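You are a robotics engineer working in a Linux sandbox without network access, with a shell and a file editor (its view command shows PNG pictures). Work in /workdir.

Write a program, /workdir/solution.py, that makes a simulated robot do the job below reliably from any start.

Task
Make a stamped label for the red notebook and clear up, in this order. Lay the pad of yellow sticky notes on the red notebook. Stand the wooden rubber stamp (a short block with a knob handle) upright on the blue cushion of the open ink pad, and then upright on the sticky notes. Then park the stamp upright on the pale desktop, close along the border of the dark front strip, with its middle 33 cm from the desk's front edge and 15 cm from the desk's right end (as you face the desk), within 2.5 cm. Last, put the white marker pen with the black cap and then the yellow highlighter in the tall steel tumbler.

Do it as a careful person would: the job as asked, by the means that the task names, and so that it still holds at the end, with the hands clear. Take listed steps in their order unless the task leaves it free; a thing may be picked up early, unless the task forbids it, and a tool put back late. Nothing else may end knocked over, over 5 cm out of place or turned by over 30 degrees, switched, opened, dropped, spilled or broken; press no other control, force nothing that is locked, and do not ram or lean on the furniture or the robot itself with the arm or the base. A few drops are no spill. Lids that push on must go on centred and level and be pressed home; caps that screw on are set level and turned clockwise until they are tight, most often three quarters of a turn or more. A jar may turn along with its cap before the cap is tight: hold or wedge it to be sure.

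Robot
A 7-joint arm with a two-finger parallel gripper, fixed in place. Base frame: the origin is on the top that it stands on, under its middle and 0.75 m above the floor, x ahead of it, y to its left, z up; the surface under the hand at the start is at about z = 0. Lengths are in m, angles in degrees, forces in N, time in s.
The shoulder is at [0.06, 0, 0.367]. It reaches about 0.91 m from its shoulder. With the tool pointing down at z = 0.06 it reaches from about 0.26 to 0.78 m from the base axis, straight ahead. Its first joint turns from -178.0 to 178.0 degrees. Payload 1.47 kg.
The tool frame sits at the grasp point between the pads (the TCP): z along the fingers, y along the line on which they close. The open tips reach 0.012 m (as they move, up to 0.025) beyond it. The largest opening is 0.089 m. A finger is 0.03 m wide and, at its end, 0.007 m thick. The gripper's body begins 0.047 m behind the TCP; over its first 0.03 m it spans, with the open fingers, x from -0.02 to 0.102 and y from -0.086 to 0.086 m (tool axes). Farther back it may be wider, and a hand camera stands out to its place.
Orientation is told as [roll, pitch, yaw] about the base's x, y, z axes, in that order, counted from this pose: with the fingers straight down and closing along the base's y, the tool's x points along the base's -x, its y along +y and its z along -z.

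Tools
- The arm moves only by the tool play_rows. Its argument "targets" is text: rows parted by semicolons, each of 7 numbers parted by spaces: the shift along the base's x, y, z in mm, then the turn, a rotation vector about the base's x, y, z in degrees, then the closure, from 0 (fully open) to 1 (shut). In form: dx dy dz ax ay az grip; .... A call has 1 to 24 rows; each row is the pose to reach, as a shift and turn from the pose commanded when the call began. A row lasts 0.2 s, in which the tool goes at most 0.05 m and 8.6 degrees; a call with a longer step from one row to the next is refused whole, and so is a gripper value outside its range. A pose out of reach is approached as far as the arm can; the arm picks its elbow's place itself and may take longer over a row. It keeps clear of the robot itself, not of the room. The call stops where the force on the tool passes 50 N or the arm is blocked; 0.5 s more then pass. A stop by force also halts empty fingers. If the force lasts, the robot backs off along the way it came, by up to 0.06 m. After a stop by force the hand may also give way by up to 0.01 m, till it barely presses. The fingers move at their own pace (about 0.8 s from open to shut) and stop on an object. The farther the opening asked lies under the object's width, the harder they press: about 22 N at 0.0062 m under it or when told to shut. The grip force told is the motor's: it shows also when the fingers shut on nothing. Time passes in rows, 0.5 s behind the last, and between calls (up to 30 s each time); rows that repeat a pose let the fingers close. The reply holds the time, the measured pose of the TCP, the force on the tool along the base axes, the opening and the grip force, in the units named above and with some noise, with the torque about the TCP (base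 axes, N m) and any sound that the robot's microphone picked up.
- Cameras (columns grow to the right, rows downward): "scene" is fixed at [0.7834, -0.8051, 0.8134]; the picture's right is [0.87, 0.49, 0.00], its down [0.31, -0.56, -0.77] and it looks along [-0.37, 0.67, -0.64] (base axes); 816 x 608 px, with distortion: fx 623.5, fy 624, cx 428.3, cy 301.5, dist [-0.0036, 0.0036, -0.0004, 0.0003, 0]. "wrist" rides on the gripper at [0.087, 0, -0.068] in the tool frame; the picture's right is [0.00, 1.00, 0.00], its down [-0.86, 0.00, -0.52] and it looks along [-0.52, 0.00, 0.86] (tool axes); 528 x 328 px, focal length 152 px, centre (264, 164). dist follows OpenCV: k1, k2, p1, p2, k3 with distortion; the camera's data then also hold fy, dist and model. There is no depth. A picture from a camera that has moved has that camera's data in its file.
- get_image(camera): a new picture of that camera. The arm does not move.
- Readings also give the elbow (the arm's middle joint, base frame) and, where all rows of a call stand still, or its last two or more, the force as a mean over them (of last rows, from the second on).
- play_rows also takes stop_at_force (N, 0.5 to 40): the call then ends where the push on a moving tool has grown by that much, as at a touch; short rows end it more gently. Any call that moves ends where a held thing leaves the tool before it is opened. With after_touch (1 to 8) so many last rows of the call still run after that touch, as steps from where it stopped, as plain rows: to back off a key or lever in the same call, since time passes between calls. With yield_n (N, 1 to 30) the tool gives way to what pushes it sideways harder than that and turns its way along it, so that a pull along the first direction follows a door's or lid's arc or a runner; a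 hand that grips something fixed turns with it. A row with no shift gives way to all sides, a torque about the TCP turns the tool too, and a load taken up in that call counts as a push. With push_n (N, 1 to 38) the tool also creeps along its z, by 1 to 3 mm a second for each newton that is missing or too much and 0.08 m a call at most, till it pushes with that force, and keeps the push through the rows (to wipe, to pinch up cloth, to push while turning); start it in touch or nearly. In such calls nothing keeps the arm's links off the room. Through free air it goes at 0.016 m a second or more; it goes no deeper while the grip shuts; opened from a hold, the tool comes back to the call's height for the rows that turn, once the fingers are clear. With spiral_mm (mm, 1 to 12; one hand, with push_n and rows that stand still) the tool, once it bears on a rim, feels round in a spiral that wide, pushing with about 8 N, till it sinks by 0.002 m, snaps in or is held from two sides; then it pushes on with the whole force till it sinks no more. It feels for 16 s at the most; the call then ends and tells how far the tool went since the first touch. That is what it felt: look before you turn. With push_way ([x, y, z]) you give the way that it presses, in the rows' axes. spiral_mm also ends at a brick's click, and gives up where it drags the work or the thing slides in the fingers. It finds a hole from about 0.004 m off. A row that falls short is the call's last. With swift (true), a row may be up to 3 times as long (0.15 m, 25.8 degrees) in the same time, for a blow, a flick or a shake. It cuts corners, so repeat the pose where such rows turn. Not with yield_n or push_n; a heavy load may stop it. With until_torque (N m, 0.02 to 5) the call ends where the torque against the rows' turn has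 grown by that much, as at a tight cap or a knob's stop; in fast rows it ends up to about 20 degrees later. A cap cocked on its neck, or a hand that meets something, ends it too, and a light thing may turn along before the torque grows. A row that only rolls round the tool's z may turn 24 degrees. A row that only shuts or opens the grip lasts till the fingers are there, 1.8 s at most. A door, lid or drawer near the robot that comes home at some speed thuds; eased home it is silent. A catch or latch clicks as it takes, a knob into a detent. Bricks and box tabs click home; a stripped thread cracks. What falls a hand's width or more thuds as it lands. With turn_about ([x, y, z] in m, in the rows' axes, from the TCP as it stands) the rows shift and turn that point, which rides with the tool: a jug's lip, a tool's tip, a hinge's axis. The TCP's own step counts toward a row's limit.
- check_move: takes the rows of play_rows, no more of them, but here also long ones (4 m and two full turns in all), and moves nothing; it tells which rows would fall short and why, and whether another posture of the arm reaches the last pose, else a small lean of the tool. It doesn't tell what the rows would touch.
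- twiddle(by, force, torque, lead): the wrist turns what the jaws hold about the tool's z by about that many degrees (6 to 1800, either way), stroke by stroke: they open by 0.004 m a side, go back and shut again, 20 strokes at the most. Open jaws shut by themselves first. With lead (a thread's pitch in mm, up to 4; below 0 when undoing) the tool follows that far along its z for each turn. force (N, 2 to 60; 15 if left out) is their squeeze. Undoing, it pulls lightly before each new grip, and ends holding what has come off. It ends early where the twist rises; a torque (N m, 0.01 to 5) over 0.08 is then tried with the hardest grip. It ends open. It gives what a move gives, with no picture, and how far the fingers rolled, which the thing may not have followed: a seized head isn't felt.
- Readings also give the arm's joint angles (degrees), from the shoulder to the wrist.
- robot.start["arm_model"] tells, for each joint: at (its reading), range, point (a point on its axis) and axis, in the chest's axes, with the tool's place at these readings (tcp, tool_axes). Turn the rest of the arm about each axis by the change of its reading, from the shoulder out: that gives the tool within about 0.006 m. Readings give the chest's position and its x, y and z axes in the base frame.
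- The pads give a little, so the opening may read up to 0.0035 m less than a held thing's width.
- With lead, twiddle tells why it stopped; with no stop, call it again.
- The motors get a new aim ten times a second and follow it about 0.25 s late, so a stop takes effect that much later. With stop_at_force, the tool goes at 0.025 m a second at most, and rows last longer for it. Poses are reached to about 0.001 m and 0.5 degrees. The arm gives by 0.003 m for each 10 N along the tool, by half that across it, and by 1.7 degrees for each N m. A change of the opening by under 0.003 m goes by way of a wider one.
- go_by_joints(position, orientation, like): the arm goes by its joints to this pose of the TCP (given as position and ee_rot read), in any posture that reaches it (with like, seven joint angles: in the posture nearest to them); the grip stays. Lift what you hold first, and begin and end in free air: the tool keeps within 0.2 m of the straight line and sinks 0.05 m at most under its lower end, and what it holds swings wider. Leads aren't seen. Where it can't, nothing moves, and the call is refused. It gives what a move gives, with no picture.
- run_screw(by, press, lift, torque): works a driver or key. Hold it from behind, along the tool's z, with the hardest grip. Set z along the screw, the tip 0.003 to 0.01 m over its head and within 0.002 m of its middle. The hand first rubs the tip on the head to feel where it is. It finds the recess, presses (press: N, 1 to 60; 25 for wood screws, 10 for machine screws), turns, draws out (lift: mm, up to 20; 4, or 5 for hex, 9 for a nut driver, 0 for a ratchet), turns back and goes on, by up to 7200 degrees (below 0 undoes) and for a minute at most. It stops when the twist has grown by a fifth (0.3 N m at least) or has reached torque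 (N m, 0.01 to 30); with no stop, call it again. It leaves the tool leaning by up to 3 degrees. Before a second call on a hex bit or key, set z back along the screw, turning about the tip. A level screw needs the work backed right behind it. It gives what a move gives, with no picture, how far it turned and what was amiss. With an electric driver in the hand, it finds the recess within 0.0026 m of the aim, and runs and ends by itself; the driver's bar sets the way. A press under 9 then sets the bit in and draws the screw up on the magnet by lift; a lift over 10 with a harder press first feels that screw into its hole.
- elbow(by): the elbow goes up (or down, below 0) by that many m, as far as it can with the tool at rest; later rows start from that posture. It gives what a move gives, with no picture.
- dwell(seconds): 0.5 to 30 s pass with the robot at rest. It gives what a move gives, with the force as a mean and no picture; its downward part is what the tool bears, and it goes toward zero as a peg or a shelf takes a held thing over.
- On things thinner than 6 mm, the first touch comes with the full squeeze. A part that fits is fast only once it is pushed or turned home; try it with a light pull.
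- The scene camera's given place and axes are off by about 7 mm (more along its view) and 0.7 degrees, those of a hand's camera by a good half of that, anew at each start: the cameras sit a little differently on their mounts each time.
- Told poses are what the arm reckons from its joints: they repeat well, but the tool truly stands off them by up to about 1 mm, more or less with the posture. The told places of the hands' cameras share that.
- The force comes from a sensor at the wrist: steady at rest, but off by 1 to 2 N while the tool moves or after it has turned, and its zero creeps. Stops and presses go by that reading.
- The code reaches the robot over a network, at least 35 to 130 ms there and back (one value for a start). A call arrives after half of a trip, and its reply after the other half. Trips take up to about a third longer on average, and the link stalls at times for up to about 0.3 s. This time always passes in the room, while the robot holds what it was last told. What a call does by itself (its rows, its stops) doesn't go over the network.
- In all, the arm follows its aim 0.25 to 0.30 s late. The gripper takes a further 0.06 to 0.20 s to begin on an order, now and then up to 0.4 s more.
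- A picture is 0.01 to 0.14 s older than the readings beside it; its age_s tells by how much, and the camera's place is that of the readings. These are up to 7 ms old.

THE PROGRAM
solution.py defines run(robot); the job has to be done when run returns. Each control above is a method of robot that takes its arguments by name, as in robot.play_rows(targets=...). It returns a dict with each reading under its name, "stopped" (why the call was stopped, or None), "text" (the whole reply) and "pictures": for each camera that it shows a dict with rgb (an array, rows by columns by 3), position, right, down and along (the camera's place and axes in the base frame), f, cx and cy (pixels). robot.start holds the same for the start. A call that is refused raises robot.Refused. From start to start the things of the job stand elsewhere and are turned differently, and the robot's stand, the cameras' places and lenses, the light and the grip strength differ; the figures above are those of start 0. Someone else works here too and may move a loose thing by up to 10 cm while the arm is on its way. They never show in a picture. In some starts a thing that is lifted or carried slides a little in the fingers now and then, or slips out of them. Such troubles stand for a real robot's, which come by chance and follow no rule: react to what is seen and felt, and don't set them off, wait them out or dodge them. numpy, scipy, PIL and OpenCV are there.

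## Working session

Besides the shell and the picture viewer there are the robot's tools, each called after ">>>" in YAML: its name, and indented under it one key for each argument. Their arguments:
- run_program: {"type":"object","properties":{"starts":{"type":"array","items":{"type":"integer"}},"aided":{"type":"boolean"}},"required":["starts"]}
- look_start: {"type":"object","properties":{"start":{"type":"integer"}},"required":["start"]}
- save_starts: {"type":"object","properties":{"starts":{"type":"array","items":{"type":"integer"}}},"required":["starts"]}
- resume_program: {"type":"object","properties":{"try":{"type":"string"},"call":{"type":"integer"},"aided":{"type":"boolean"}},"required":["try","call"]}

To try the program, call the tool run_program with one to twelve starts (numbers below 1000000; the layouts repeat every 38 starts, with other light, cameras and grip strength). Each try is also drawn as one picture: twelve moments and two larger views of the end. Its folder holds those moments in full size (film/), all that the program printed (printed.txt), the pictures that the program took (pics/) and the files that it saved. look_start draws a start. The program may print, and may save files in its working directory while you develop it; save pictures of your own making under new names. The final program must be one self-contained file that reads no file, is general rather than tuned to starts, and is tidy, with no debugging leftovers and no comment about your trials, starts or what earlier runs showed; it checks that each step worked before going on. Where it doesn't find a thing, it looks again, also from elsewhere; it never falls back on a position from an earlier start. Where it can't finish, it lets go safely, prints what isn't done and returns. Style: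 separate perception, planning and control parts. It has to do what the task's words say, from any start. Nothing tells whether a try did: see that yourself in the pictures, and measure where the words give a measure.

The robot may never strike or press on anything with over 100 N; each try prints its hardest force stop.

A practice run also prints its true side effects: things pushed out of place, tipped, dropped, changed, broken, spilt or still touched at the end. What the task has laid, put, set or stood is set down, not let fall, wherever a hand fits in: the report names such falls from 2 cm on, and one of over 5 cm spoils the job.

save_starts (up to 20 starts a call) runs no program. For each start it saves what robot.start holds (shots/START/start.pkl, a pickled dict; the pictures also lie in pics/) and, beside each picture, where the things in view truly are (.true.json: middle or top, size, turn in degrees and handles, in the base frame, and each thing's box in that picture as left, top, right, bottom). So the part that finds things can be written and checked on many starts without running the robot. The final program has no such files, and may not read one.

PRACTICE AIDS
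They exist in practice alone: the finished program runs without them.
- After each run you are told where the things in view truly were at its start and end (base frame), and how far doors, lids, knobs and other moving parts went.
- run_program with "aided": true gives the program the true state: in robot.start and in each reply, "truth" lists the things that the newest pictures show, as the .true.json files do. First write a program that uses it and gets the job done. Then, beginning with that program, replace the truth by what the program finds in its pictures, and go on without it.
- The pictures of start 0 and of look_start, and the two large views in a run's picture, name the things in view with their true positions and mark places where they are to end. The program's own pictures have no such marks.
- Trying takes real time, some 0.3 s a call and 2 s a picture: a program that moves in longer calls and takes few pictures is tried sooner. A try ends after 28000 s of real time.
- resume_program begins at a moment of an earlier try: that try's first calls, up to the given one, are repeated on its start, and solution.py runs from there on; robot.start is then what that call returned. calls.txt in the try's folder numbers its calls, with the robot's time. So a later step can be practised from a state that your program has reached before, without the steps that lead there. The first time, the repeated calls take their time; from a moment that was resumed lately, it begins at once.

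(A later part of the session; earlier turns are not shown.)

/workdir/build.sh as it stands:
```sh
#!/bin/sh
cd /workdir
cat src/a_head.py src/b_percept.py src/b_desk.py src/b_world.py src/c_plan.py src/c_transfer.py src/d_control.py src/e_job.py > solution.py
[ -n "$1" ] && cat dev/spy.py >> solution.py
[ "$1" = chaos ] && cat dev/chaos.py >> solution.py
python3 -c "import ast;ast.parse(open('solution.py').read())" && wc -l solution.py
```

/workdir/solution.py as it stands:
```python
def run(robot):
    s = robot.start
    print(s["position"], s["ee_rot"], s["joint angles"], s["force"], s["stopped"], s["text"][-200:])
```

```bash
cd /workdir; ./build.sh; md5sum solution.py old/solution_052.py; wc -l solution.py
```

```text
2478 solution.py
be40fc228b536aada0d1bb90c4899761  solution.py
be40fc228b536aada0d1bb90c4899761  old/solution_052.py
2478 solution.py
```

```bash
cd /workdir; grep -n "TRAVEL_GAPS" src/*.py; sed -n 1,400p src/c_plan.py
```

```text
src/c_plan.py:81:    TRAVEL_GAPS = np.array([0.03, 0.02, 0.02, 0.015])
src/c_plan.py:180:            if room > self.TRAVEL_GAPS[1:].min():
src/c_plan.py:192:        return self._keeps_clear(path, load, prisms, self.TRAVEL_GAPS)
src/c_plan.py:214:            room = np.column_stack([self.gaps(steps, load, prisms) / self.TRAVEL_GAPS, self.arm.leeway(steps) / deg(3)])
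src/c_plan.py:228:        needed = np.minimum(self.TRAVEL_GAPS, 0.7 * self.gaps(np.array(nodes), load, prisms).min(0))
src/c_transfer.py:378:                if (self.gaps(joints[k], load, prisms) >= self.TRAVEL_GAPS).all()]
src/e_job.py:58:        if (self.planner.gaps(control.joints, self.load, prisms) < Planner.TRAVEL_GAPS).any():


# =============================================================================
# Planning
# =============================================================================

@dataclass
class Load:
    """What rides on the wrist: the hand at some opening and maybe a thing in it."""
    opening: float
    name: str = None
    in_hand: np.ndarray = None

    def held_spheres(self):
        return carried(self.in_hand, thing_spheres(self.name))

    def loosened(self):
        """The load with the fingers opened for letting go."""
        return replace(self, opening=min(self.opening + OPEN_WIDTH[self.name] - HELD_WIDTH[self.name], FULL_OPENING))


@dataclass
class Station:
    """A working pose, the poses close by for coming and leaving, and the fingers' opening before and after."""
    entry_opening: float
    exit_opening: float
    tool: np.ndarray
    joints: np.ndarray
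    entry: np.ndarray
    entry_joints: np.ndarray
    exit: np.ndarray

    def following(self, before, after, turning):
        """The station after the thing that it was planned for has proved to lie a little elsewhere."""
        spin = turn(Z, turning * Rotation.from_matrix(after[:3, :3] @ before[:3, :3].T).as_rotvec()[2])
        motion = pose(after[:3, 3]) @ spin @ pose(-before[:3, 3])
        return replace(self, tool=motion @ self.tool, entry=motion @ self.entry, exit=motion @ self.exit)


def thing_prisms(name, place):
    """The obstacles that a thing makes."""
    length, width, height = SIZE[name]
    top = place[2, 3] + height
    if name == TUMBLER:
        return [Prism(place, (0, 0), width / 2, 0, top, TUMBLER_BORE)]
    if name == CUSHION:
        return [Prism(place, CASE_HALF, 0, 0, top + 0.002),
                Prism(place @ pose(LID_OFFSET * Y), CASE_HALF, 0, 0, place[2, 3] + LID_RIM)]
    if name == NOTEBOOK:
        return [Prism(place, (length / 2 + 0.002, width / 2), 0, 0, top + 0.002)]
    spheres = carried(place, thing_spheres(name))
    frame = turn(Z, yaw_of(place))
    local = spheres[:, :3] @ frame[:3, :3]
    low, high = (local - spheres[:, 3:]).min(0), (local + spheres[:, 3:]).max(0)
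    return [Prism(frame @ pose((low + high) / 2), tuple((high - low)[:2] / 2), 0, 0, high[2])]


def least_gap(spheres, prisms):
    gaps = [(prism.distance(spheres[..., :3]) - spheres[..., 3]).min(-1) for prism in prisms]
    return np.min(gaps, 0)


def shortfall(value, wanted):
    """Cost that is 0 from the wanted value on and 1 at zero."""
    return np.clip(1 - value / wanted, 0, None) ** 2


def cheapest(costs, count):
    """Indices of the lowest finite costs."""
    return np.argsort(costs)[:min(count, np.isfinite(costs).sum())]


class Planner:
    """Rates poses and finds paths among the things that the world model knows.

    Gaps are told in four columns: to the desktop, from the hand to obstacles,
    from the held thing to obstacles, and from the arm to obstacles or itself.
    """

    LEAST_GAPS = np.array([-0.001, 0.002, 0.001, 0.004])
    TRAVEL_GAPS = np.array([0.03, 0.02, 0.02, 0.015])
    SWIVELS = deg([0, -30, 30])
    JOINT_WEIGHTS = np.array([1.0, 1.5, 0.7, 1.0, 0.4, 0.6, 0.25])

    def __init__(self, arm, world):
        self.arm, self.world = arm, world
        self.random = np.random.default_rng(0)

    def obstacles(self, *ignored):
        """What to keep clear of; fingers may come close to what an ignored thing lies on."""
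        places, desk = self.world.places(), self.world.desk
        loose = [centre for name, place in places.items() if name in HELD_WIDTH
                 for centre in apply(place, thing_spheres(name)[:, :3])]
        prisms = STAND + ([desk.clutter(loose)] if desk else [])
        if TUMBLER not in places:
            prisms.append(Prism(pose(), (2, 2), 0, 0, SIZE[TUMBLER][2]))
        sinks = {base: 0.002 if (name, base) == (STAMP, CUSHION) else 0.004
                 for name in ignored if name in HELD_WIDTH for base in self.world.beneath(name)}
        for name, place in places.items():
            if name not in ignored:
                prisms += thing_prisms(name, shifted(place, -sinks.get(name, 0) * Z))
        return prisms

    def _hand_gaps(self, tools, load, prisms):
        hand = carried(tools, hand_spheres(load.opening))
        floor = (hand[..., 2] - hand[..., 3]).min(-1)
        held_gap = np.ones_like(floor)
        if load.name:
            held = carried(tools, load.held_spheres())
            floor = np.minimum(floor, (held[..., 2] - held[..., 3]).min(-1))
            held_gap = least_gap(held, prisms)
        return np.stack([floor, least_gap(hand, prisms), held_gap], -1)

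    def _arm_gap(self, frames, load, prisms):
        links = [carried(frames[..., k, :, :], spheres) for k, spheres in enumerate(LINK_SPHERES)]
        hand = hand_spheres(load.opening)
        hand = hand[hand[:, 3] > 0.01]
        if load.name:
            hand = np.vstack([hand, load.held_spheres()])
        hand = carried(frames[..., 6, :, :], hand)
        moving = np.concatenate(links[1:], -2)
        return np.min([
            least_gap(moving, prisms), (moving[..., 2] - moving[..., 3]).min(-1),
            mutual_gap(np.concatenate(links[:3], -2), np.concatenate(links[4:] + [hand], -2)),
            mutual_gap(np.concatenate(links[3:5], -2), hand) + 0.005], 0)

    def gaps(self, joints, load, prisms):
        frames = self.arm.frames(joints)
        return np.concatenate([self._hand_gaps(frames[..., 6, :, :], load, prisms),
                               self._arm_gap(frames, load, prisms)[..., None]], -1)

    def rate(self, tools, load, prisms):
        """Best posture and its cost for each tool pose; the cost is inf where there is none."""
        joints, costs = np.full((len(tools), 7), np.nan), np.full(len(tools), np.inf)
        hand = self._hand_gaps(tools, load, prisms)
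        free = np.flatnonzero((hand >= self.LEAST_GAPS[:3]).all(1))
        if not len(free):
            return joints, costs
        options, swivels = self.arm.postures(tools[free], self.SWIVELS)
        valid = ~np.isnan(options[..., 0]) & (np.abs(swivels) < deg(70))
        angles = options[valid]
        gap = self._arm_gap(self.arm.frames(angles), load, prisms)
        cost = np.full(valid.shape, np.inf)
        cost[valid] = np.where(gap < self.LEAST_GAPS[3], np.inf, (
            3 * shortfall(gap, 0.05) + 3 * shortfall(self.arm.leeway(angles), deg(25))
            + 3 * shortfall(self.arm.bend(angles), deg(30)) + swivels[valid] ** 2
            + 2 * np.clip(np.abs(angles[:, 4]) - deg(80), 0, None)))
        joints[free] = options[np.arange(len(free)), cost.argmin(1)]
        costs[free] = cost.min(1) + 2 * shortfall(hand[free, 1:], 0.02).sum(1)
        return joints, costs

    def _keeps_clear(self, path, load, prisms, margins):
        """Whether a path keeps its margins; near its ends, the ends' own gaps are allowed."""
        gaps = self.gaps(path, load, prisms)
        places = self.arm.tool(path)[:, :3, 3]
        needed = np.broadcast_to(margins, gaps.shape)
        for end in (0, -1):
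            away = np.linalg.norm(places - places[end], axis=1)[:, None]
            needed = np.minimum(needed, np.minimum(gaps[end] - 0.002, 0.8 * gaps[end]) + 0.08 * away)
        return bool((gaps >= needed).all())

    def line(self, joints, shift, load, prisms):
        """The posture after a straight shift of the tool, or None if that is barred."""
        start, path = self.arm.tool(joints), [joints]
        for part in np.linspace(0, 1, int(np.linalg.norm(shift) / 0.015) + 2)[1:]:
            step = self.arm.nearest(shifted(start, part * shift), path[-1])
            if step is None or np.abs(step - path[-1]).max() > deg(30) or self.arm.leeway(step) < deg(2):
                return None
            path.append(step)
        clear = ((self.gaps(path[-1], load, prisms) >= self.LEAST_GAPS).all()
                 and self._keeps_clear(np.array(path), load, prisms, self.LEAST_GAPS + 0.001))
        return path[-1] if clear else None

    def way_out(self, joints, shifts, load, prisms):
        """The first of some shifts that leads into the open, else the most open one, with its end posture; or None."""
        best, most_room = None, -np.inf
        for shift in shifts:
            end = self.line(joints, shift, load, prisms)
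            room = -np.inf if end is None else self.gaps(end, load, prisms)[1:].min()
            if room > self.TRAVEL_GAPS[1:].min():
                return shift, end
            if room > most_room + 0.003:
                best, most_room = (shift, end), room
        return best

    def _leg_is_free(self, start, end, load, prisms):
        path = np.linspace(start, end, int(np.abs((end - start) * self.JOINT_WEIGHTS).max() / deg(1.2)) + 3)
        if load.name:
            inside = self.world.desk.inset(self.arm.tool(path)[:, :3, 3])
            if inside.min() < min(0.06, inside[0], inside[-1]) - 0.02:
                return False
        return self._keeps_clear(path, load, prisms, self.TRAVEL_GAPS)

    def _detours(self, start, goal):
        """Postures above both ends and on the way between them."""
        postures = []
        for joints in (start, goal, (start + goal) / 2):
            tool = self.arm.tool(joints)
            out = heading(self.arm.outward(tool[:3, 3]))
            reach = (tool[:3, 3] - self.arm.shoulder) @ out
            for rise, draw in itertools.product((0.05, 0.12, 0.22), (0, 0.5)):
                postures.append(self.arm.nearest(shifted(tool, rise * Z + draw * (0.5 - reach) * out), joints))
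            for height in (0.3, 0.45):
                place = (self.arm.shoulder + 0.45 * out) * (1, 1, 0) + height * Z
                ready = self.arm.postures(tool_pose(place, bearing(out))[None], np.zeros(1))[0][0, 0]
                postures.append(np.append(ready[:6], joints[6]))
        return [p for p in postures if p is not None and not np.isnan(p).any()]

    def _escape(self, joints, load, prisms):
        """Postures, each a short step from the last, that lead from a tight place into the open."""
        postures = []
        for _ in range(10):
            steps = joints + self.random.normal(0, deg(3), (120, 7)) / np.sqrt(self.JOINT_WEIGHTS)
            room = np.column_stack([self.gaps(steps, load, prisms) / self.TRAVEL_GAPS, self.arm.leeway(steps) / deg(3)])
            best = np.log(np.clip(room, 1e-6, (8, 3, 3, 3, 3))).sum(1).argmax()
            joints = steps[best]
            postures.append(joints)
            if room[best, :3].min() > 3:
                break
        return postures

    def route(self, start, goal, load, prisms):
        """Postures that lead from start to goal by straight joint moves, or None."""
        if self._leg_is_free(start, goal, load, prisms):
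            return [goal]
        nodes, tested = [start, goal], {(0, 1): False}
        extra = self._detours(start, goal)
        needed = np.minimum(self.TRAVEL_GAPS, 0.7 * self.gaps(np.array(nodes), load, prisms).min(0))
        for _ in range(3):
            nodes += [p for p in extra if self.arm.leeway(p) > deg(2) and (self.gaps(p, load, prisms) >= needed).all()]
            chain = self._shortest_chain(np.array(nodes), tested, load, prisms)
            if chain:
                return chain
            picks = self.random.integers(len(nodes), size=(20, 2))
            extra = [*(np.array(nodes)[picks].mean(1) + self.random.normal(0, deg(14), (20, 7))),
                     *self._escape(start, load, prisms), *self._escape(goal, load, prisms)]
        return None

    def _shortest_chain(self, nodes, tested, load, prisms):
        """Lazy roadmap search from node 0 to node 1: legs are tested only when they are used."""
        lengths = np.linalg.norm((nodes[:, None] - nodes) * self.JOINT_WEIGHTS, axis=-1) + 0.25
        while True:
            for (a, b), free in tested.items():
                if not free:
                    lengths[a, b] = lengths[b, a] = np.inf
            total, before = dijkstra(lengths, indices=0, return_predecessors=True)
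            if np.isinf(total[1]):
                return None
            chain = [1]
            while chain[0] != 0:
                chain.insert(0, before[chain[0]])
            for leg in (tuple(sorted(pair)) for pair in zip(chain, chain[1:])):
                if leg not in tested:
                    tested[leg] = self._leg_is_free(nodes[leg[0]], nodes[leg[1]], load, prisms)
                if not tested[leg]:
                    break
            else:
                return list(nodes[chain[1:]])
```

```bash
cd /workdir; export OMP_NUM_THREADS=1 OPENBLAS_NUM_THREADS=1
cat > /tmp/ends.txt <<E
324 0.662 0.048 0.43 -0.192 0.503 0.05
325 0.63 0.088 0.422 -0.24 0.471 0.026
327 0.737 0.11 0.336 -0.196 0.309 0.12
328 0.7 0.053 0.484 -0.298 0.287 0.093
329 0.591 0.06 0.458 -0.217 0.35 0.074
330 0.633 0.04 0.485 -0.118 0.308 0.066
331 0.825 0.042 0.533 -0.3 0.394 0.039
332 0.442 0.491 0.507 0.137 0.315 0.223
333 0.656 0.082 0.47 -0.097 0.365 0.104
335 0.681 0.054 0.405 -0.304 0.504 0.018
339 0.712 0.038 0.482 -0.157 0.366 0.116
E
cd dev; timeout 120 python3 ver.py 054 0 999; cd ..; ls -d */*054* 2>/dev/null | head -20
```

```text
runs/054_start324
runs/054_start325
runs/054_start327
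runs/054_start328
runs/054_start329
runs/054_start330
runs/054_start331
runs/054_start332
runs/054_start333
runs/054_start334
runs/054_start335
runs/054_start339
```

```bash
cd /workdir; d=$(ls -d */*054*334* | head -1); echo $d; sed -n 176,192p $d/calls.txt | cut -c1-420; tail -30 $d/printed.txt | cut -c1-200; sed -n 1,200p src/d_control.py
```

```text
runs/054_start334
176 319.1 s play_rows
177 319.3 s get_image
178 321.4 s play_rows
179 322.2 s play_rows
180 323.5 s play_rows
181 323.6 s get_image
182 325.6 s go_by_joints
183 328.8 s go_by_joints
184 331.7 s go_by_joints
185 332.7 s go_by_joints
186 332.8 s get_image
187 333.0 s get_image
188 335.7 s go_by_joints
189 339.0 s go_by_joints
190 339.2 s get_image
191 339.7 s get_image
192 341.6 s go_by_joints
Trouble: the sticky notes slipped out of the fingers.
Trouble: the rubber stamp slipped out of the fingers.
Trouble: can't find a way to put down the rubber stamp.
Trouble: the marker pen slipped out of the fingers.
Trouble: can't find the steel tumbler.
Trouble: can't find the steel tumbler.
Trouble: can't find the steel tumbler.
Trouble: can't find the steel tumbler.
Trouble: can't find the steel tumbler.
Trouble: can't find the steel tumbler.
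Trouble: can't find the steel tumbler.
Trouble: can't find the steel tumbler.
Trouble: can't find the steel tumbler.
Not done: put the marker pen in the tumbler.
Not done: put the highlighter in the tumbler.


# =============================================================================
# Control
# =============================================================================

class Controller:
    """Makes the robot's calls and keeps its latest readings."""

    TOOL_DOWN = np.diag([-1.0, 1.0, -1.0])
    MOST_ROWS = 24

    def __init__(self, robot, arm):
        self.robot, self.arm = robot, arm
        self.readings = robot.start
        self.aim = self.tool
        self.closure = 1 - min(self.opening / FULL_OPENING, 1)

    @property
    def tool(self):
        turned = Rotation.from_euler("xyz", self.readings["ee_rot"], degrees=True).as_matrix()
        return pose(self.readings["position"], turned @ self.TOOL_DOWN)

    @property
    def joints(self):
        return deg(self.readings["joint angles"])

    @property
    def opening(self):
        return self.readings["finger_gap"]

    def _settle(self, reply, target):
        """Takes in a reply; tells whether the tool came to its target."""
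        self.readings = reply
        distance, angle = pose_gap(self.tool, target)
        arrived = not reply["stopped"] and distance < 0.004 and angle < deg(2)
        self.aim = target if arrived else self.tool
        return arrived

    def _play(self, targets, **options):
        for first in range(0, len(targets), self.MOST_ROWS):
            batch, rows = targets[first:first + self.MOST_ROWS], []
            for target in batch:
                shift = 1000 * (target[:3, 3] - self.aim[:3, 3])
                spin = Rotation.from_matrix(target[:3, :3] @ self.aim[:3, :3].T).as_rotvec(degrees=True)
                rows.append(" ".join(f"{value:.3f}" for value in (*shift, *spin, self.closure)))
            if not self._settle(self.robot.play_rows(targets="; ".join(rows), **options), batch[-1]):
                return False
        return True

    def _line(self, start, target, step):
        distance, angle = pose_gap(start, target)
        spin = Rotation.from_matrix(target[:3, :3] @ start[:3, :3].T).as_rotvec()
        return [pose(start[:3, 3] + part * (target[:3, 3] - start[:3, 3]),
                     Rotation.from_rotvec(part * spin).as_matrix() @ start[:3, :3])
                for part in np.linspace(0, 1, int(max(distance / step, angle / deg(6))) + 2)[1:]]

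    def slide(self, target, step=0.02, touch=None):
        """Moves the tool in a straight line; tells whether it arrived.

        With touch, the move ends where the push on the tool has grown by that force.
        """
        options = {"stop_at_force": touch} if touch else {}
        for _ in range(2):
            arrived = self._play(self._line(self.aim, target, step), **options)
            if arrived or self.readings["stopped"]:
                break
        return arrived

    def wipe(self, shift, force):
        """Moves the tool along a level top while it presses down on it."""
        self._play(self._line(self.aim, shifted(self.aim, shift), 0.004), push_n=force, push_way=[0, 0, -1])
        self.aim = self.tool

    def _swing(self, joints):
        target = self.arm.tool(joints)
        angles = Rotation.from_matrix(target[:3, :3] @ self.TOOL_DOWN).as_euler("xyz", degrees=True)
        return self._settle(self.robot.go_by_joints(
            position=target[:3, 3].tolist(), orientation=angles.tolist(), like=np.degrees(joints).tolist()), target)

    def _trace(self, start, end):
        stops = [self.aim, *self.arm.tool(np.linspace(start, end, 4)[1:])]
        return self._play([target for a, b in zip(stops, stops[1:]) for target in self._line(a, b, 0.02)])

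    def _is_plain(self, path):
        """Whether the tool keeps near its straight line along some postures, and hardly sinks under its ends."""
        places = self.arm.tool(path)[:, :3, 3]
        bow = np.linalg.norm(places - np.linspace(places[0], places[-1], len(places)), axis=1).max()
        return bow < 0.12 and places[:, 2].min() > places[[0, -1], 2].min() - 0.03

    def follow(self, goal):
        """Moves all joints evenly to a posture; tells whether the tool arrived.

        The move is made in plain pieces, since on others the robot takes ways of its own that ignore loose things.
        It refuses joint moves close to the furniture; there, rows trace the same way.
        """
        count = int(np.abs(goal - self.joints).max() / deg(12)) + 2
        path, done = np.linspace(self.joints, goal, count + 1), 0
        while done < count:
            ends = [end for end in range(done + 1, count + 1) if self._is_plain(path[done:end + 1])]
            for end in sorted({ends[0], ends[len(ends) // 2], *ends[-2:]}, reverse=True):
                try:
                    arrived = self._swing(path[end])
                    break
                except self.robot.Refused:
                    continue
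            else:
                arrived = self._trace(path[done], path[end])
            if not arrived:
                return False
            done = end
        return True

    def set_opening(self, opening):
        closure = float(np.clip(1 - opening / FULL_OPENING, 0, 1))
        if abs(closure - self.closure) > 0.01:
            self.closure = closure
            self._play([self.aim])
            if self.readings["stopped"]:
                self._play([self.aim])

    def grip(self, width):
        """Shuts the fingers on a thing of some width; tells whether it sits squarely between them.

        Fingers that shut on nothing would reach down to the desk, so they first go only part of the way.
        """
        tolerance = 0.006
        self.set_opening(width - 2 * tolerance)
        if self.opening > width - tolerance:
            self.set_opening(0)
        return -tolerance < self.opening - width < min(tolerance, 0.2 * width)

    def wait(self):
        """Lets a moment pass and takes new readings."""
        self.readings = self.robot.dwell(seconds=0.5)

    def picture(self, camera):
        return self.robot.get_image(camera=camera)["pictures"][camera]
```

View /tmp/ver.jpg

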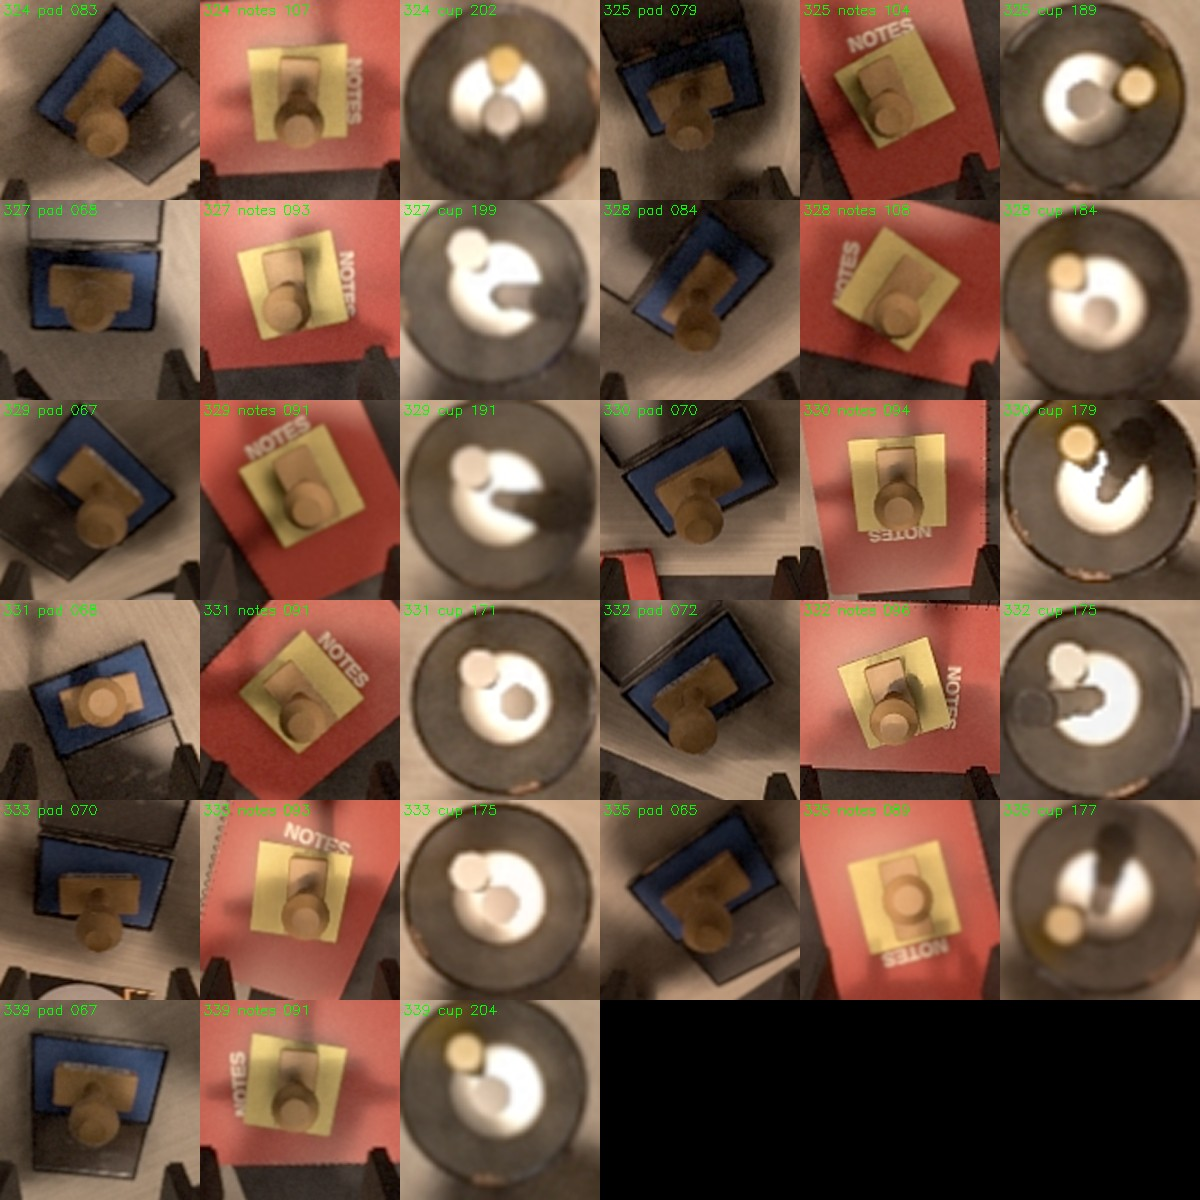

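```bash
cd /workdir; ls runs/054_start334 runs/054_start334/pics | tr '\n' ' ' | cut -c1-2500; echo; cat dev/rp.py | head -80; sed -n 1,130p src/e_job.py
```

```text
runs/054_start334: calls.txt film film.png pics printed.txt solution.py  runs/054_start334/pics: 000_scene.json 000_scene.png 000_wrist.json 000_wrist.png 003_wrist.json 003_wrist.png 004_scene.json 004_scene.png 006_wrist.json 006_wrist.png 007_scene.json 007_scene.png 009_wrist.json 009_wrist.png 010_scene.json 010_scene.png 013_wrist.json 013_wrist.png 017_wrist.json 017_wrist.png 020_wrist.json 020_wrist.png 025_wrist.json 025_wrist.png 031_wrist.json 031_wrist.png 034_wrist.json 034_wrist.png 037_wrist.json 037_wrist.png 042_wrist.json 042_wrist.png 044_wrist.json 044_wrist.png 045_scene.json 045_scene.png 052_wrist.json 052_wrist.png 055_wrist.json 055_wrist.png 059_wrist.json 059_wrist.png 062_wrist.json 062_wrist.png 067_wrist.json 067_wrist.png 072_wrist.json 072_wrist.png 073_wrist.json 073_wrist.png 074_scene.json 074_scene.png 076_wrist.json 076_wrist.png 080_wrist.json 080_wrist.png 084_wrist.json 084_wrist.png 088_wrist.json 088_wrist.png 092_wrist.json 092_wrist.png 093_scene.json 093_scene.png 101_wrist.json 101_wrist.png 105_wrist.json 105_wrist.png 108_wrist.json 108_wrist.png 113_wrist.json 113_wrist.png 130_wrist.json 130_wrist.png 131_scene.json 131_scene.png 137_wrist.json 137_wrist.png 140_wrist.json 140_wrist.png 143_wrist.json 143_wrist.png 147_wrist.json 147_wrist.png 151_wrist.json 151_wrist.png 153_wrist.json 153_wrist.png 154_scene.json 154_scene.png 160_wrist.json 160_wrist.png 163_wrist.json 163_wrist.png 166_wrist.json 166_wrist.png 169_wrist.json 169_wrist.png 174_wrist.json 174_wrist.png 176_wrist.json 176_wrist.png 177_scene.json 177_scene.png 183_wrist.json 183_wrist.png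 187_wrist.json 187_wrist.png 189_wrist.json 189_wrist.png 192_wrist.json 192_wrist.png 196_wrist.json 196_wrist.png 203_wrist.json 203_wrist.png 206_wrist.json 206_wrist.png 209_wrist.json 209_wrist.png 213_wrist.json 213_wrist.png 217_wrist.json 217_wrist.png 222_wrist.json 222_wrist.png 223_scene.json 223_scene.png 226_wrist.json 226_wrist.png 227_scene.json 227_scene.png 229_wrist.json 229_wrist.png 230_scene.json 230_scene.png 232_wrist.json 232_wrist.png 233_scene.json 233_scene.png 235_wrist.json 235_wrist.png 236_scene.json 236_scene.png 238_wrist.json 238_wrist.png 239_scene.json 239_scene.png 241_wrist.json 241_wrist.png 242_scene.json 242_scene.png 244_wrist.json 244_wrist.png 245_scene.json 245_scene.png 247_wrist.json 247_wrist.png 248_scene.json 248_scene.png 250_wrist.json 250_wrist.png 251_scene.json 251_scene.png 253_wrist.json 253_wrist.

"""Replay of an unaided run's pictures."""
from lib import *
import glob
class Replay:
    def __init__(r,run):
        r.d='/workdir/runs/%s/pics/'%run; s=int(run.split('start')[-1]); r.S=S=start(s%38); r.arm=Arm(S); r.W=World(r.arm); r.P=TransferPlanner(r.arm,r.W)
        class R: start=S
        c=Controller(R,r.arm); p=S['pictures']['wrist']; r.mount=np.linalg.inv(r.cam(p))@c.tool; r.q=c.joints; r.opening=.089
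        r.names=sorted(f.split('/')[-1][:-5] for f in glob.glob(r.d+'*.json') if 'true' not in f)
        V=[r.view('0w'),r.view('0s')]; r.opening=.01; V+=[r.view(n[:3]+n[4]) for n in r.names[2:8]]
        r.W.desk=Desk.find(V); r.W.survey(V); r.W.desk.measure([v for v in V if v.source=='wrist'])
    def cam(r,p): return pose(p['position'],Rotation.from_matrix(np.column_stack([p['right'],p['down'],p['along']])).as_matrix())
    def view(r,a):
        src={'w':'wrist','s':'scene'}[a[-1]]; f=r.d+'%03d_%s'%(int(a[:-1]),src); p=json.load(open(f+'.json')); p['rgb']=cv2.imread(f+'.png')[...,::-1]
        if src=='wrist':
            r.tool=r.cam(p)@r.mount; q,c=r.P.rate(r.tool[None],Load(.01),STAND); q2=r.arm.nearest(r.tool,r.q if np.isnan(q[0]).any() else q[0]); r.q=r.q if q2 is None else q2
        return r.W.view(src,p,r.q,r.tool,r.opening)
    def look(r,ids,*sought,show=None):
        seen=r.W.observe([r.view(a) for a in ids.split()],sought); n=show or r.W.held or sought[0]; p=r.W.filter.place(n,r.tool)
        print(ids,n in seen,p[:3,3],'yaw %.0f'%np.degrees(yaw_of(p)),'z axis',p[:3,2],'tool',r.tool[:3,3]); return seen


# =============================================================================
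# The job
# =============================================================================

class Worker:
    """Moves, looks and handles things, checking each of its actions."""

    TRIES = 6
    TOUCH = 3.0
    BOTH = ("wrist", "scene")
    # Azimuth from the desk's long axis, reach, height, tilt and roll of the tool for looking over the desk.
    OVERVIEWS = [(deg(azimuth), reach, height, deg(tilt), deg(roll)) for azimuth, reach, height, tilt, roll in (
        (7, 0.42, 0.30, 15, -50), (-43, 0.42, 0.30, 15, 0), (-10, 0.68, 0.24, 25, 0),
        (-22, 0.66, 0.22, 30, 0), (10, 0.6, 0.22, 20, 0), (0, 0.3, 0.22, -10, 0),
        (-40, 0.26, 0.22, -10, 0), (-80, 0.3, 0.22, 0, 0), (-20, 0.46, 0.22, 10, 0))]
    FIRST_OVERVIEWS = 3

    def __init__(self, robot):
        self.arm = Arm(robot.start)
        self.control = Controller(robot, self.arm)
        self.world = World(self.arm)
        self.planner = TransferPlanner(self.arm, self.world)
        self.first_views = [self.view(camera, picture) for camera, picture in robot.start["pictures"].items()]

    # Moving

    @property
    def load(self):
        return Load(self.control.opening, self.world.held, self.world.in_hand)

    def check_hold(self):
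        name = self.world.held
        if name and self.control.opening < 0.5 * HELD_WIDTH[name]:
            self.world.release(self.control.tool, dropped=True)
            self.control.set_opening(OPEN_WIDTH[name])
            raise Trouble(f"the {name} slipped out of the fingers")

    def expect(self, arrived):
        self.check_hold()
        if not arrived:
            raise Trouble(f"a move ended early ({self.control.readings['stopped'] or 'short of its aim'})")

    def go(self, joints):
        """Goes to a posture if there is a free way to it; tells whether there is."""
        route = self.planner.route(self.control.joints, joints, self.load, self.planner.obstacles())
        for posture in route or ():
            self.expect(self.control.follow(posture))
        return bool(route)

    def go_to_any(self, postures):
        return any(self.go(joints) for joints in postures[:3])

    def withdraw(self):
        """Draws the hand back from whatever it is close to."""
        control, prisms = self.control, self.planner.obstacles()
        if (self.planner.gaps(control.joints, self.load, prisms) < Planner.TRAVEL_GAPS).any():
            shifts = self.planner.lifts(control.tool) if self.world.held else self.planner.retreats(control.tool)
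            way = self.planner.way_out(control.joints, shifts, self.load, prisms)
            if way:
                control.slide(shifted(control.aim, way[0]), touch=4 * self.TOUCH)

    # Looking

    def view(self, camera, picture=None):
        control, picture = self.control, picture or self.control.picture(camera)
        return self.world.view(camera, picture, control.joints, control.tool, control.opening)

    def look(self, *sought, cameras=BOTH):
        """Takes pictures and updates what is known; returns the names of the things seen."""
        return self.world.observe([self.view(camera) for camera in cameras], sought)

    def glance(self, name):
        """Looks for a thing with the wrist camera; returns the view if the thing is seen in it."""
        view = self.view("wrist")
        return view if name in self.world.observe([view], [name]) else None

    def tour(self, overviews, along=None):
        """Visits places for looking over the desk and yields the views from each."""
        along = yaw_of(self.world.desk.frame) if along is None else along
        for azimuth, *rest in overviews:
            if self.go_to_any(self.planner.overview(along + azimuth, *rest, self.load)):
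                yield [self.view(camera) for camera in self.BOTH]

    def find_desk(self):
        """Finds the strip's border roughly and confirms it from over the desk; returns the views made so far."""
        world, views = self.world, self.first_views
        glances = self.tour([(azimuth, 0.4, 0.4, deg(15), 0) for azimuth in deg([0, -50, 50])], along=0)
        for more in itertools.chain([[]], glances):
            views += more
            guess = Desk.find(views)
            if guess:
                break
        for _ in range(3):
            if not guess:
                break
            world.desk = guess
            for more in self.tour(self.OVERVIEWS[:self.FIRST_OVERVIEWS]):
                views += more
            guess = Desk.find(views)
            if guess and pose_gap(guess.frame, world.desk.frame)[1] < deg(15):
                world.desk = guess
                return views
        raise Trouble("can't make out the desk's dark strip")

    def survey(self):
        """Finds the desk's edges and all the things."""
        self.control.set_opening(0.01)
        world, views = self.world, self.find_desk()
        for more in itertools.chain([[]], self.tour(self.OVERVIEWS[self.FIRST_OVERVIEWS:])):
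            views += more
            world.survey(views)
            is_measured = world.desk.measure([view for view in views if view.source == "wrist"])
            if is_measured and len(world.places()) == len(SIZE):
                return

    def look_down_at(self, name, height):
        """Looks at a thing from above, following it if it lies elsewhere; returns the wrist's view if it is seen."""
        for _ in range(3):
            place = self.world.places()[name]
            if not self.go_to_any(self.planner.lookouts(place[:3, 3] + SIZE[name][2] * Z, self.load, height)):
                break
            view = self.glance(name)
            if not view:
                self.look(name, cameras=["scene"])
            elif name == STAMP and self.has_moved(name, place, 0.012, deg(40)):
                self.look(name)
            if not self.has_moved(name, place, 0.012 if name == TUMBLER else 0.04, np.pi):
                return view
```

```bash
cd /workdir/dev; export OMP_NUM_THREADS=1 OPENBLAS_NUM_THREADS=1
python3 sheet.py 054_start334 2 209w 213w 217w 222w; ls -dt ../runs/* | head -3; d=$(ls -dt ../runs/* | head -1); cat $d/printed.txt | cut -c1-900; ls $d $d/pics | tail -12; sed -n 130,330p ../src/e_job.py
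```

```text
../runs/055_start334
../runs/054_start334
../runs/054_start339
[0.4554, 0.0989, 0.2132] [34.5, -4.6, -174.2] [50.9, 11.5, -22.7, 126.4, -28.7, 64.1, 38.3] [0.5, 0.5, -0.4] None rce: 19.9
joint angles: [50.9, 11.5, -22.7, 126.4, -28.7, 64.1, 38.3]
elbow: [0.1419, 0.0691, 0.645]
chest position: [-0.0, 0.0, 0.3668]
chest axes: [[1.0, 0.0, 0.0], [0.0, 1.0, 0.0], [0.0, 0.0, 1.0]]
../runs/055_start334:
calls.txt
film
film.png
printed.txt
solution.py
                return view
        return None

    def look_near(self, name):
        """Looks for a thing around where it was; returns a view of it from above if it is seen."""
        return name in self.world.places() and (self.look_down_at(name, 0.2) or self.look_down_at(name, 0.32))

    def find(self, name):
        """Looks for a thing around where it was, then all over the desk; returns a view of it from above."""
        view = self.look_near(name)
        for views in () if view else self.tour(self.OVERVIEWS):
            view = self.world.locate(views, name) and self.look_down_at(name, 0.2)
            if view:
                break
        if not view:
            self.world.false_places[name].clear()
            raise Trouble(f"can't find the {name}")
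        return view

    def has_moved(self, name, before, distance, angle):
        shift, spin = pose_gap(before, self.world.places()[name])
        return shift > distance or (spin > angle and name != TUMBLER)

    # Handling

    def pull(self, name, station):
        """Draws a thing along with the fingertips on its top, unless it proves to lie elsewhere."""
        control, planned = self.control, self.world.places()[name]
        self.glance(name)
        if not self.has_moved(name, planned, 0.008, np.pi):
            self.expect(control.slide(station.tool @ pose(-0.012 * Z)))
            control.slide(station.tool @ pose(0.003 * Z), step=0.0015, touch=self.TOUCH)
            control.wipe((station.exit - station.tool)[:3, 3], 2 * self.TOUCH)
            self.expect(control.slide(shifted(control.aim, 0.04 * Z)))

    def rake(self, pen, goal):
        """Draws a far thing nearer with the side of a pen, and lays the pen aside."""
        control = self.control
        self.find(pen)
        self.take(pen, goal)
        station = self.bring(goal)
        stroke = self.planner.stroke(station, self.load, goal)
        self.world.handled.add(goal.base)
        self.expect(control.slide(station.tool, touch=2 * self.TOUCH))
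        control.slide(shifted(station.tool, stroke), step=0.004, touch=2 * self.TOUCH)
        for shift in (0.005 * Z - 0.015 * unit(stroke), 0.04 * Z):
            self.expect(control.slide(shifted(control.aim, shift)))
        self.look(goal.base)
        self.put_back()

    def draw_nearer(self, name):
        """Draws a thing into easier reach, with the fingertips or else with a pen."""
        self.control.set_opening(0)
        for station in itertools.islice(self.planner.pulls(name), 3):
            if self.go(station.entry_joints):
                return self.pull(name, station)
        for pen, goal in self.planner.rakes(name):
            return self.rake(pen, goal)
        self.world.forget(name)
        raise Trouble(f"can't reach the {name}")

    def picks(self, name, goal, shunned):
        """Stations for taking a thing, with their costs: first those that suit its goal, then those for a new grip."""
        def is_new(transfer):
            gaps = [pose_gap(transfer[0].tool, tool) for tool in shunned]
            return all(shift > 0.006 or angle > deg(8) for shift, angle in gaps)

        asides = [] if name == NOTES else self.planner.asides(name, self.world.places()[name])
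        for target in [goal] + asides:
            for pick, _, cost in itertools.islice(filter(is_new, self.planner.transfers(name, target)), 8):
                yield pick, cost

    def approach(self, name, goal, shunned):
        """Brings the open hand near a thing; returns the station for taking it, or None if it needs another try."""
        planned = self.world.places()[name]
        for pick, cost in self.picks(name, goal, shunned):
            if name == NOTES and cost > 4 and any(self.planner.pulls(name)):
                break
            self.control.set_opening(pick.entry_opening)
            if self.go(pick.entry_joints):
                if not self.glance(name) or self.has_moved(name, planned, 0.012, deg(10)):
                    self.find(name)
                    if self.has_moved(name, planned, 0.012, deg(10)) or not self.go(pick.entry_joints):
                        return None
                self.world.dropped = None
                return pick.following(planned, self.world.places()[name], turning=name != STAMP or planned[2, 2] < 0.7)
        self.draw_nearer(name)
        self.find(name)
        return None

    def grasp(self, name, pick):
        """Closes in on a thing and grips it; backs off and tells so if it doesn't sit well between the fingers."""
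        control, seen = self.control, self.world.places()[name]
        self.expect(control.slide(pick.entry))
        if control.slide(pick.tool, touch=2 * self.TOUCH):
            self.glance(name)
            if not self.has_moved(name, seen, 0.006, deg(10)):
                if control.grip(pick.exit_opening):
                    return True
                control.set_opening(pick.entry_opening)
        self.expect(control.slide(pick.entry))
        self.find(name)
        return False

    def lift(self, name, pick):
        """Lifts a gripped thing; sets it back and tells so if the fingers may have caught the ink pad too."""
        control, world, pad = self.control, self.world, self.world.places().get(CUSHION)
        fingers = carried(control.tool, finger_spheres(control.opening))
        is_close = CUSHION in world.beneath(name) and least_gap(fingers, thing_prisms(CUSHION, pad)) < 0.005
        world.take(name, control.tool, pick.exit_opening)
        self.expect(control.slide(pick.exit))
        seen = self.look(cameras=["wrist"])
        if is_close and (CUSHION not in seen or self.has_moved(CUSHION, pad, 0.015, np.pi)):
            control.slide(pick.tool, touch=self.TOUCH)
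            self.let_go((pick.entry - pick.tool)[:3, 3])
            self.find(name)
            return False
        return True

    def take(self, name, goal):
        """Takes a thing in such a way that it can be put at its goal."""
        failed = []
        for _ in range(self.TRIES):
            pick = self.approach(name, goal, failed)
            if pick and self.grasp(name, pick) and self.lift(name, pick):
                return
            failed += [pick.tool] if pick else []
        self.world.forget(name)
        raise Trouble(f"can't get hold of the {name}")

    def bring(self, goal):
        """Carries the held thing to just above its goal and lines it up by sight; returns the station there."""
        control, looked = self.control, False
        for _ in range(self.TRIES):
            for station in itertools.islice(self.planner.puts(self.load, goal, control.joints, steady=looked), 4):
                distance, angle = pose_gap(control.tool, station.entry)
                if looked and distance < 0.025 and angle < deg(16):
                    self.expect(control.slide(station.entry))
                    return station
                if self.go(station.entry_joints):
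                    break
            else:
                raise Trouble(f"can't find a way to put down the {self.world.held}")
            looked, seen = True, self.look(goal.base)
            if self.world.held not in seen:
                control.wait()
                self.check_hold()
                raise Trouble(f"can't see the {self.world.held} in the fingers")
            if goal.base and goal.base not in seen:
                planned = self.world.places()[goal.base]
                self.find(goal.base)
                looked = not self.has_moved(goal.base, planned, 0.008, np.pi) and self.go(station.entry_joints)
        raise Trouble(f"can't line up the {self.world.held}")

    def let_go(self, retreat):
        self.control.set_opening(self.load.loosened().opening)
        self.world.release(self.control.tool)
        self.expect(self.control.slide(shifted(self.control.aim, retreat)))

    def set_down(self, goal):
        """Lowers the held thing at its goal till it touches, and lets go."""
        control, station = self.control, self.bring(goal)
        early = not control.slide(shifted(station.tool, 0.012 * Z), touch=2 * self.TOUCH)
        if early or control.slide(shifted(station.tool, -0.012 * Z), step=0.0015, touch=self.TOUCH):
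            self.expect(control.slide(station.entry))
            raise Trouble(f"the {self.world.held} didn't touch down at the expected height")
        self.check_hold()
        self.let_go((station.exit - station.tool)[:3, 3])

    def can_put(self, goal):
        """Tells whether the held thing is seen to be held in a way that suits its goal."""
        return self.world.held in self.look() and any(self.planner.puts(self.load, goal, self.control.joints))

    def put_back(self):
        """Frees the hand: sets the held thing down on a free part of the desk, or else right below."""
        for goal in self.planner.asides(self.world.held, self.world.taken_from):
            try:
                return self.set_down(goal)
            except Trouble:
                if not self.world.held:
                    return
        self.control.slide(shifted(self.control.aim, -self.control.aim[2, 3] * Z), step=0.004, touch=self.TOUCH)
        self.let_go(0.06 * Z)


class Job(Worker):
    """The task's steps in their order."""

    ATTEMPTS = 10

    def __init__(self, robot):
        super().__init__(robot)
        self.first_insides = {}
        self.undone = ["the whole job"]

    def place(self, name, goal):
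        """Puts a thing on its spot and sees that it is there."""
        if self.world.held != name:
            if goal.base and goal.base not in self.world.places():
                self.find(goal.base)
            self.find(name)ls: cannot access '../runs/055_start334/pics': No such file or directory
```

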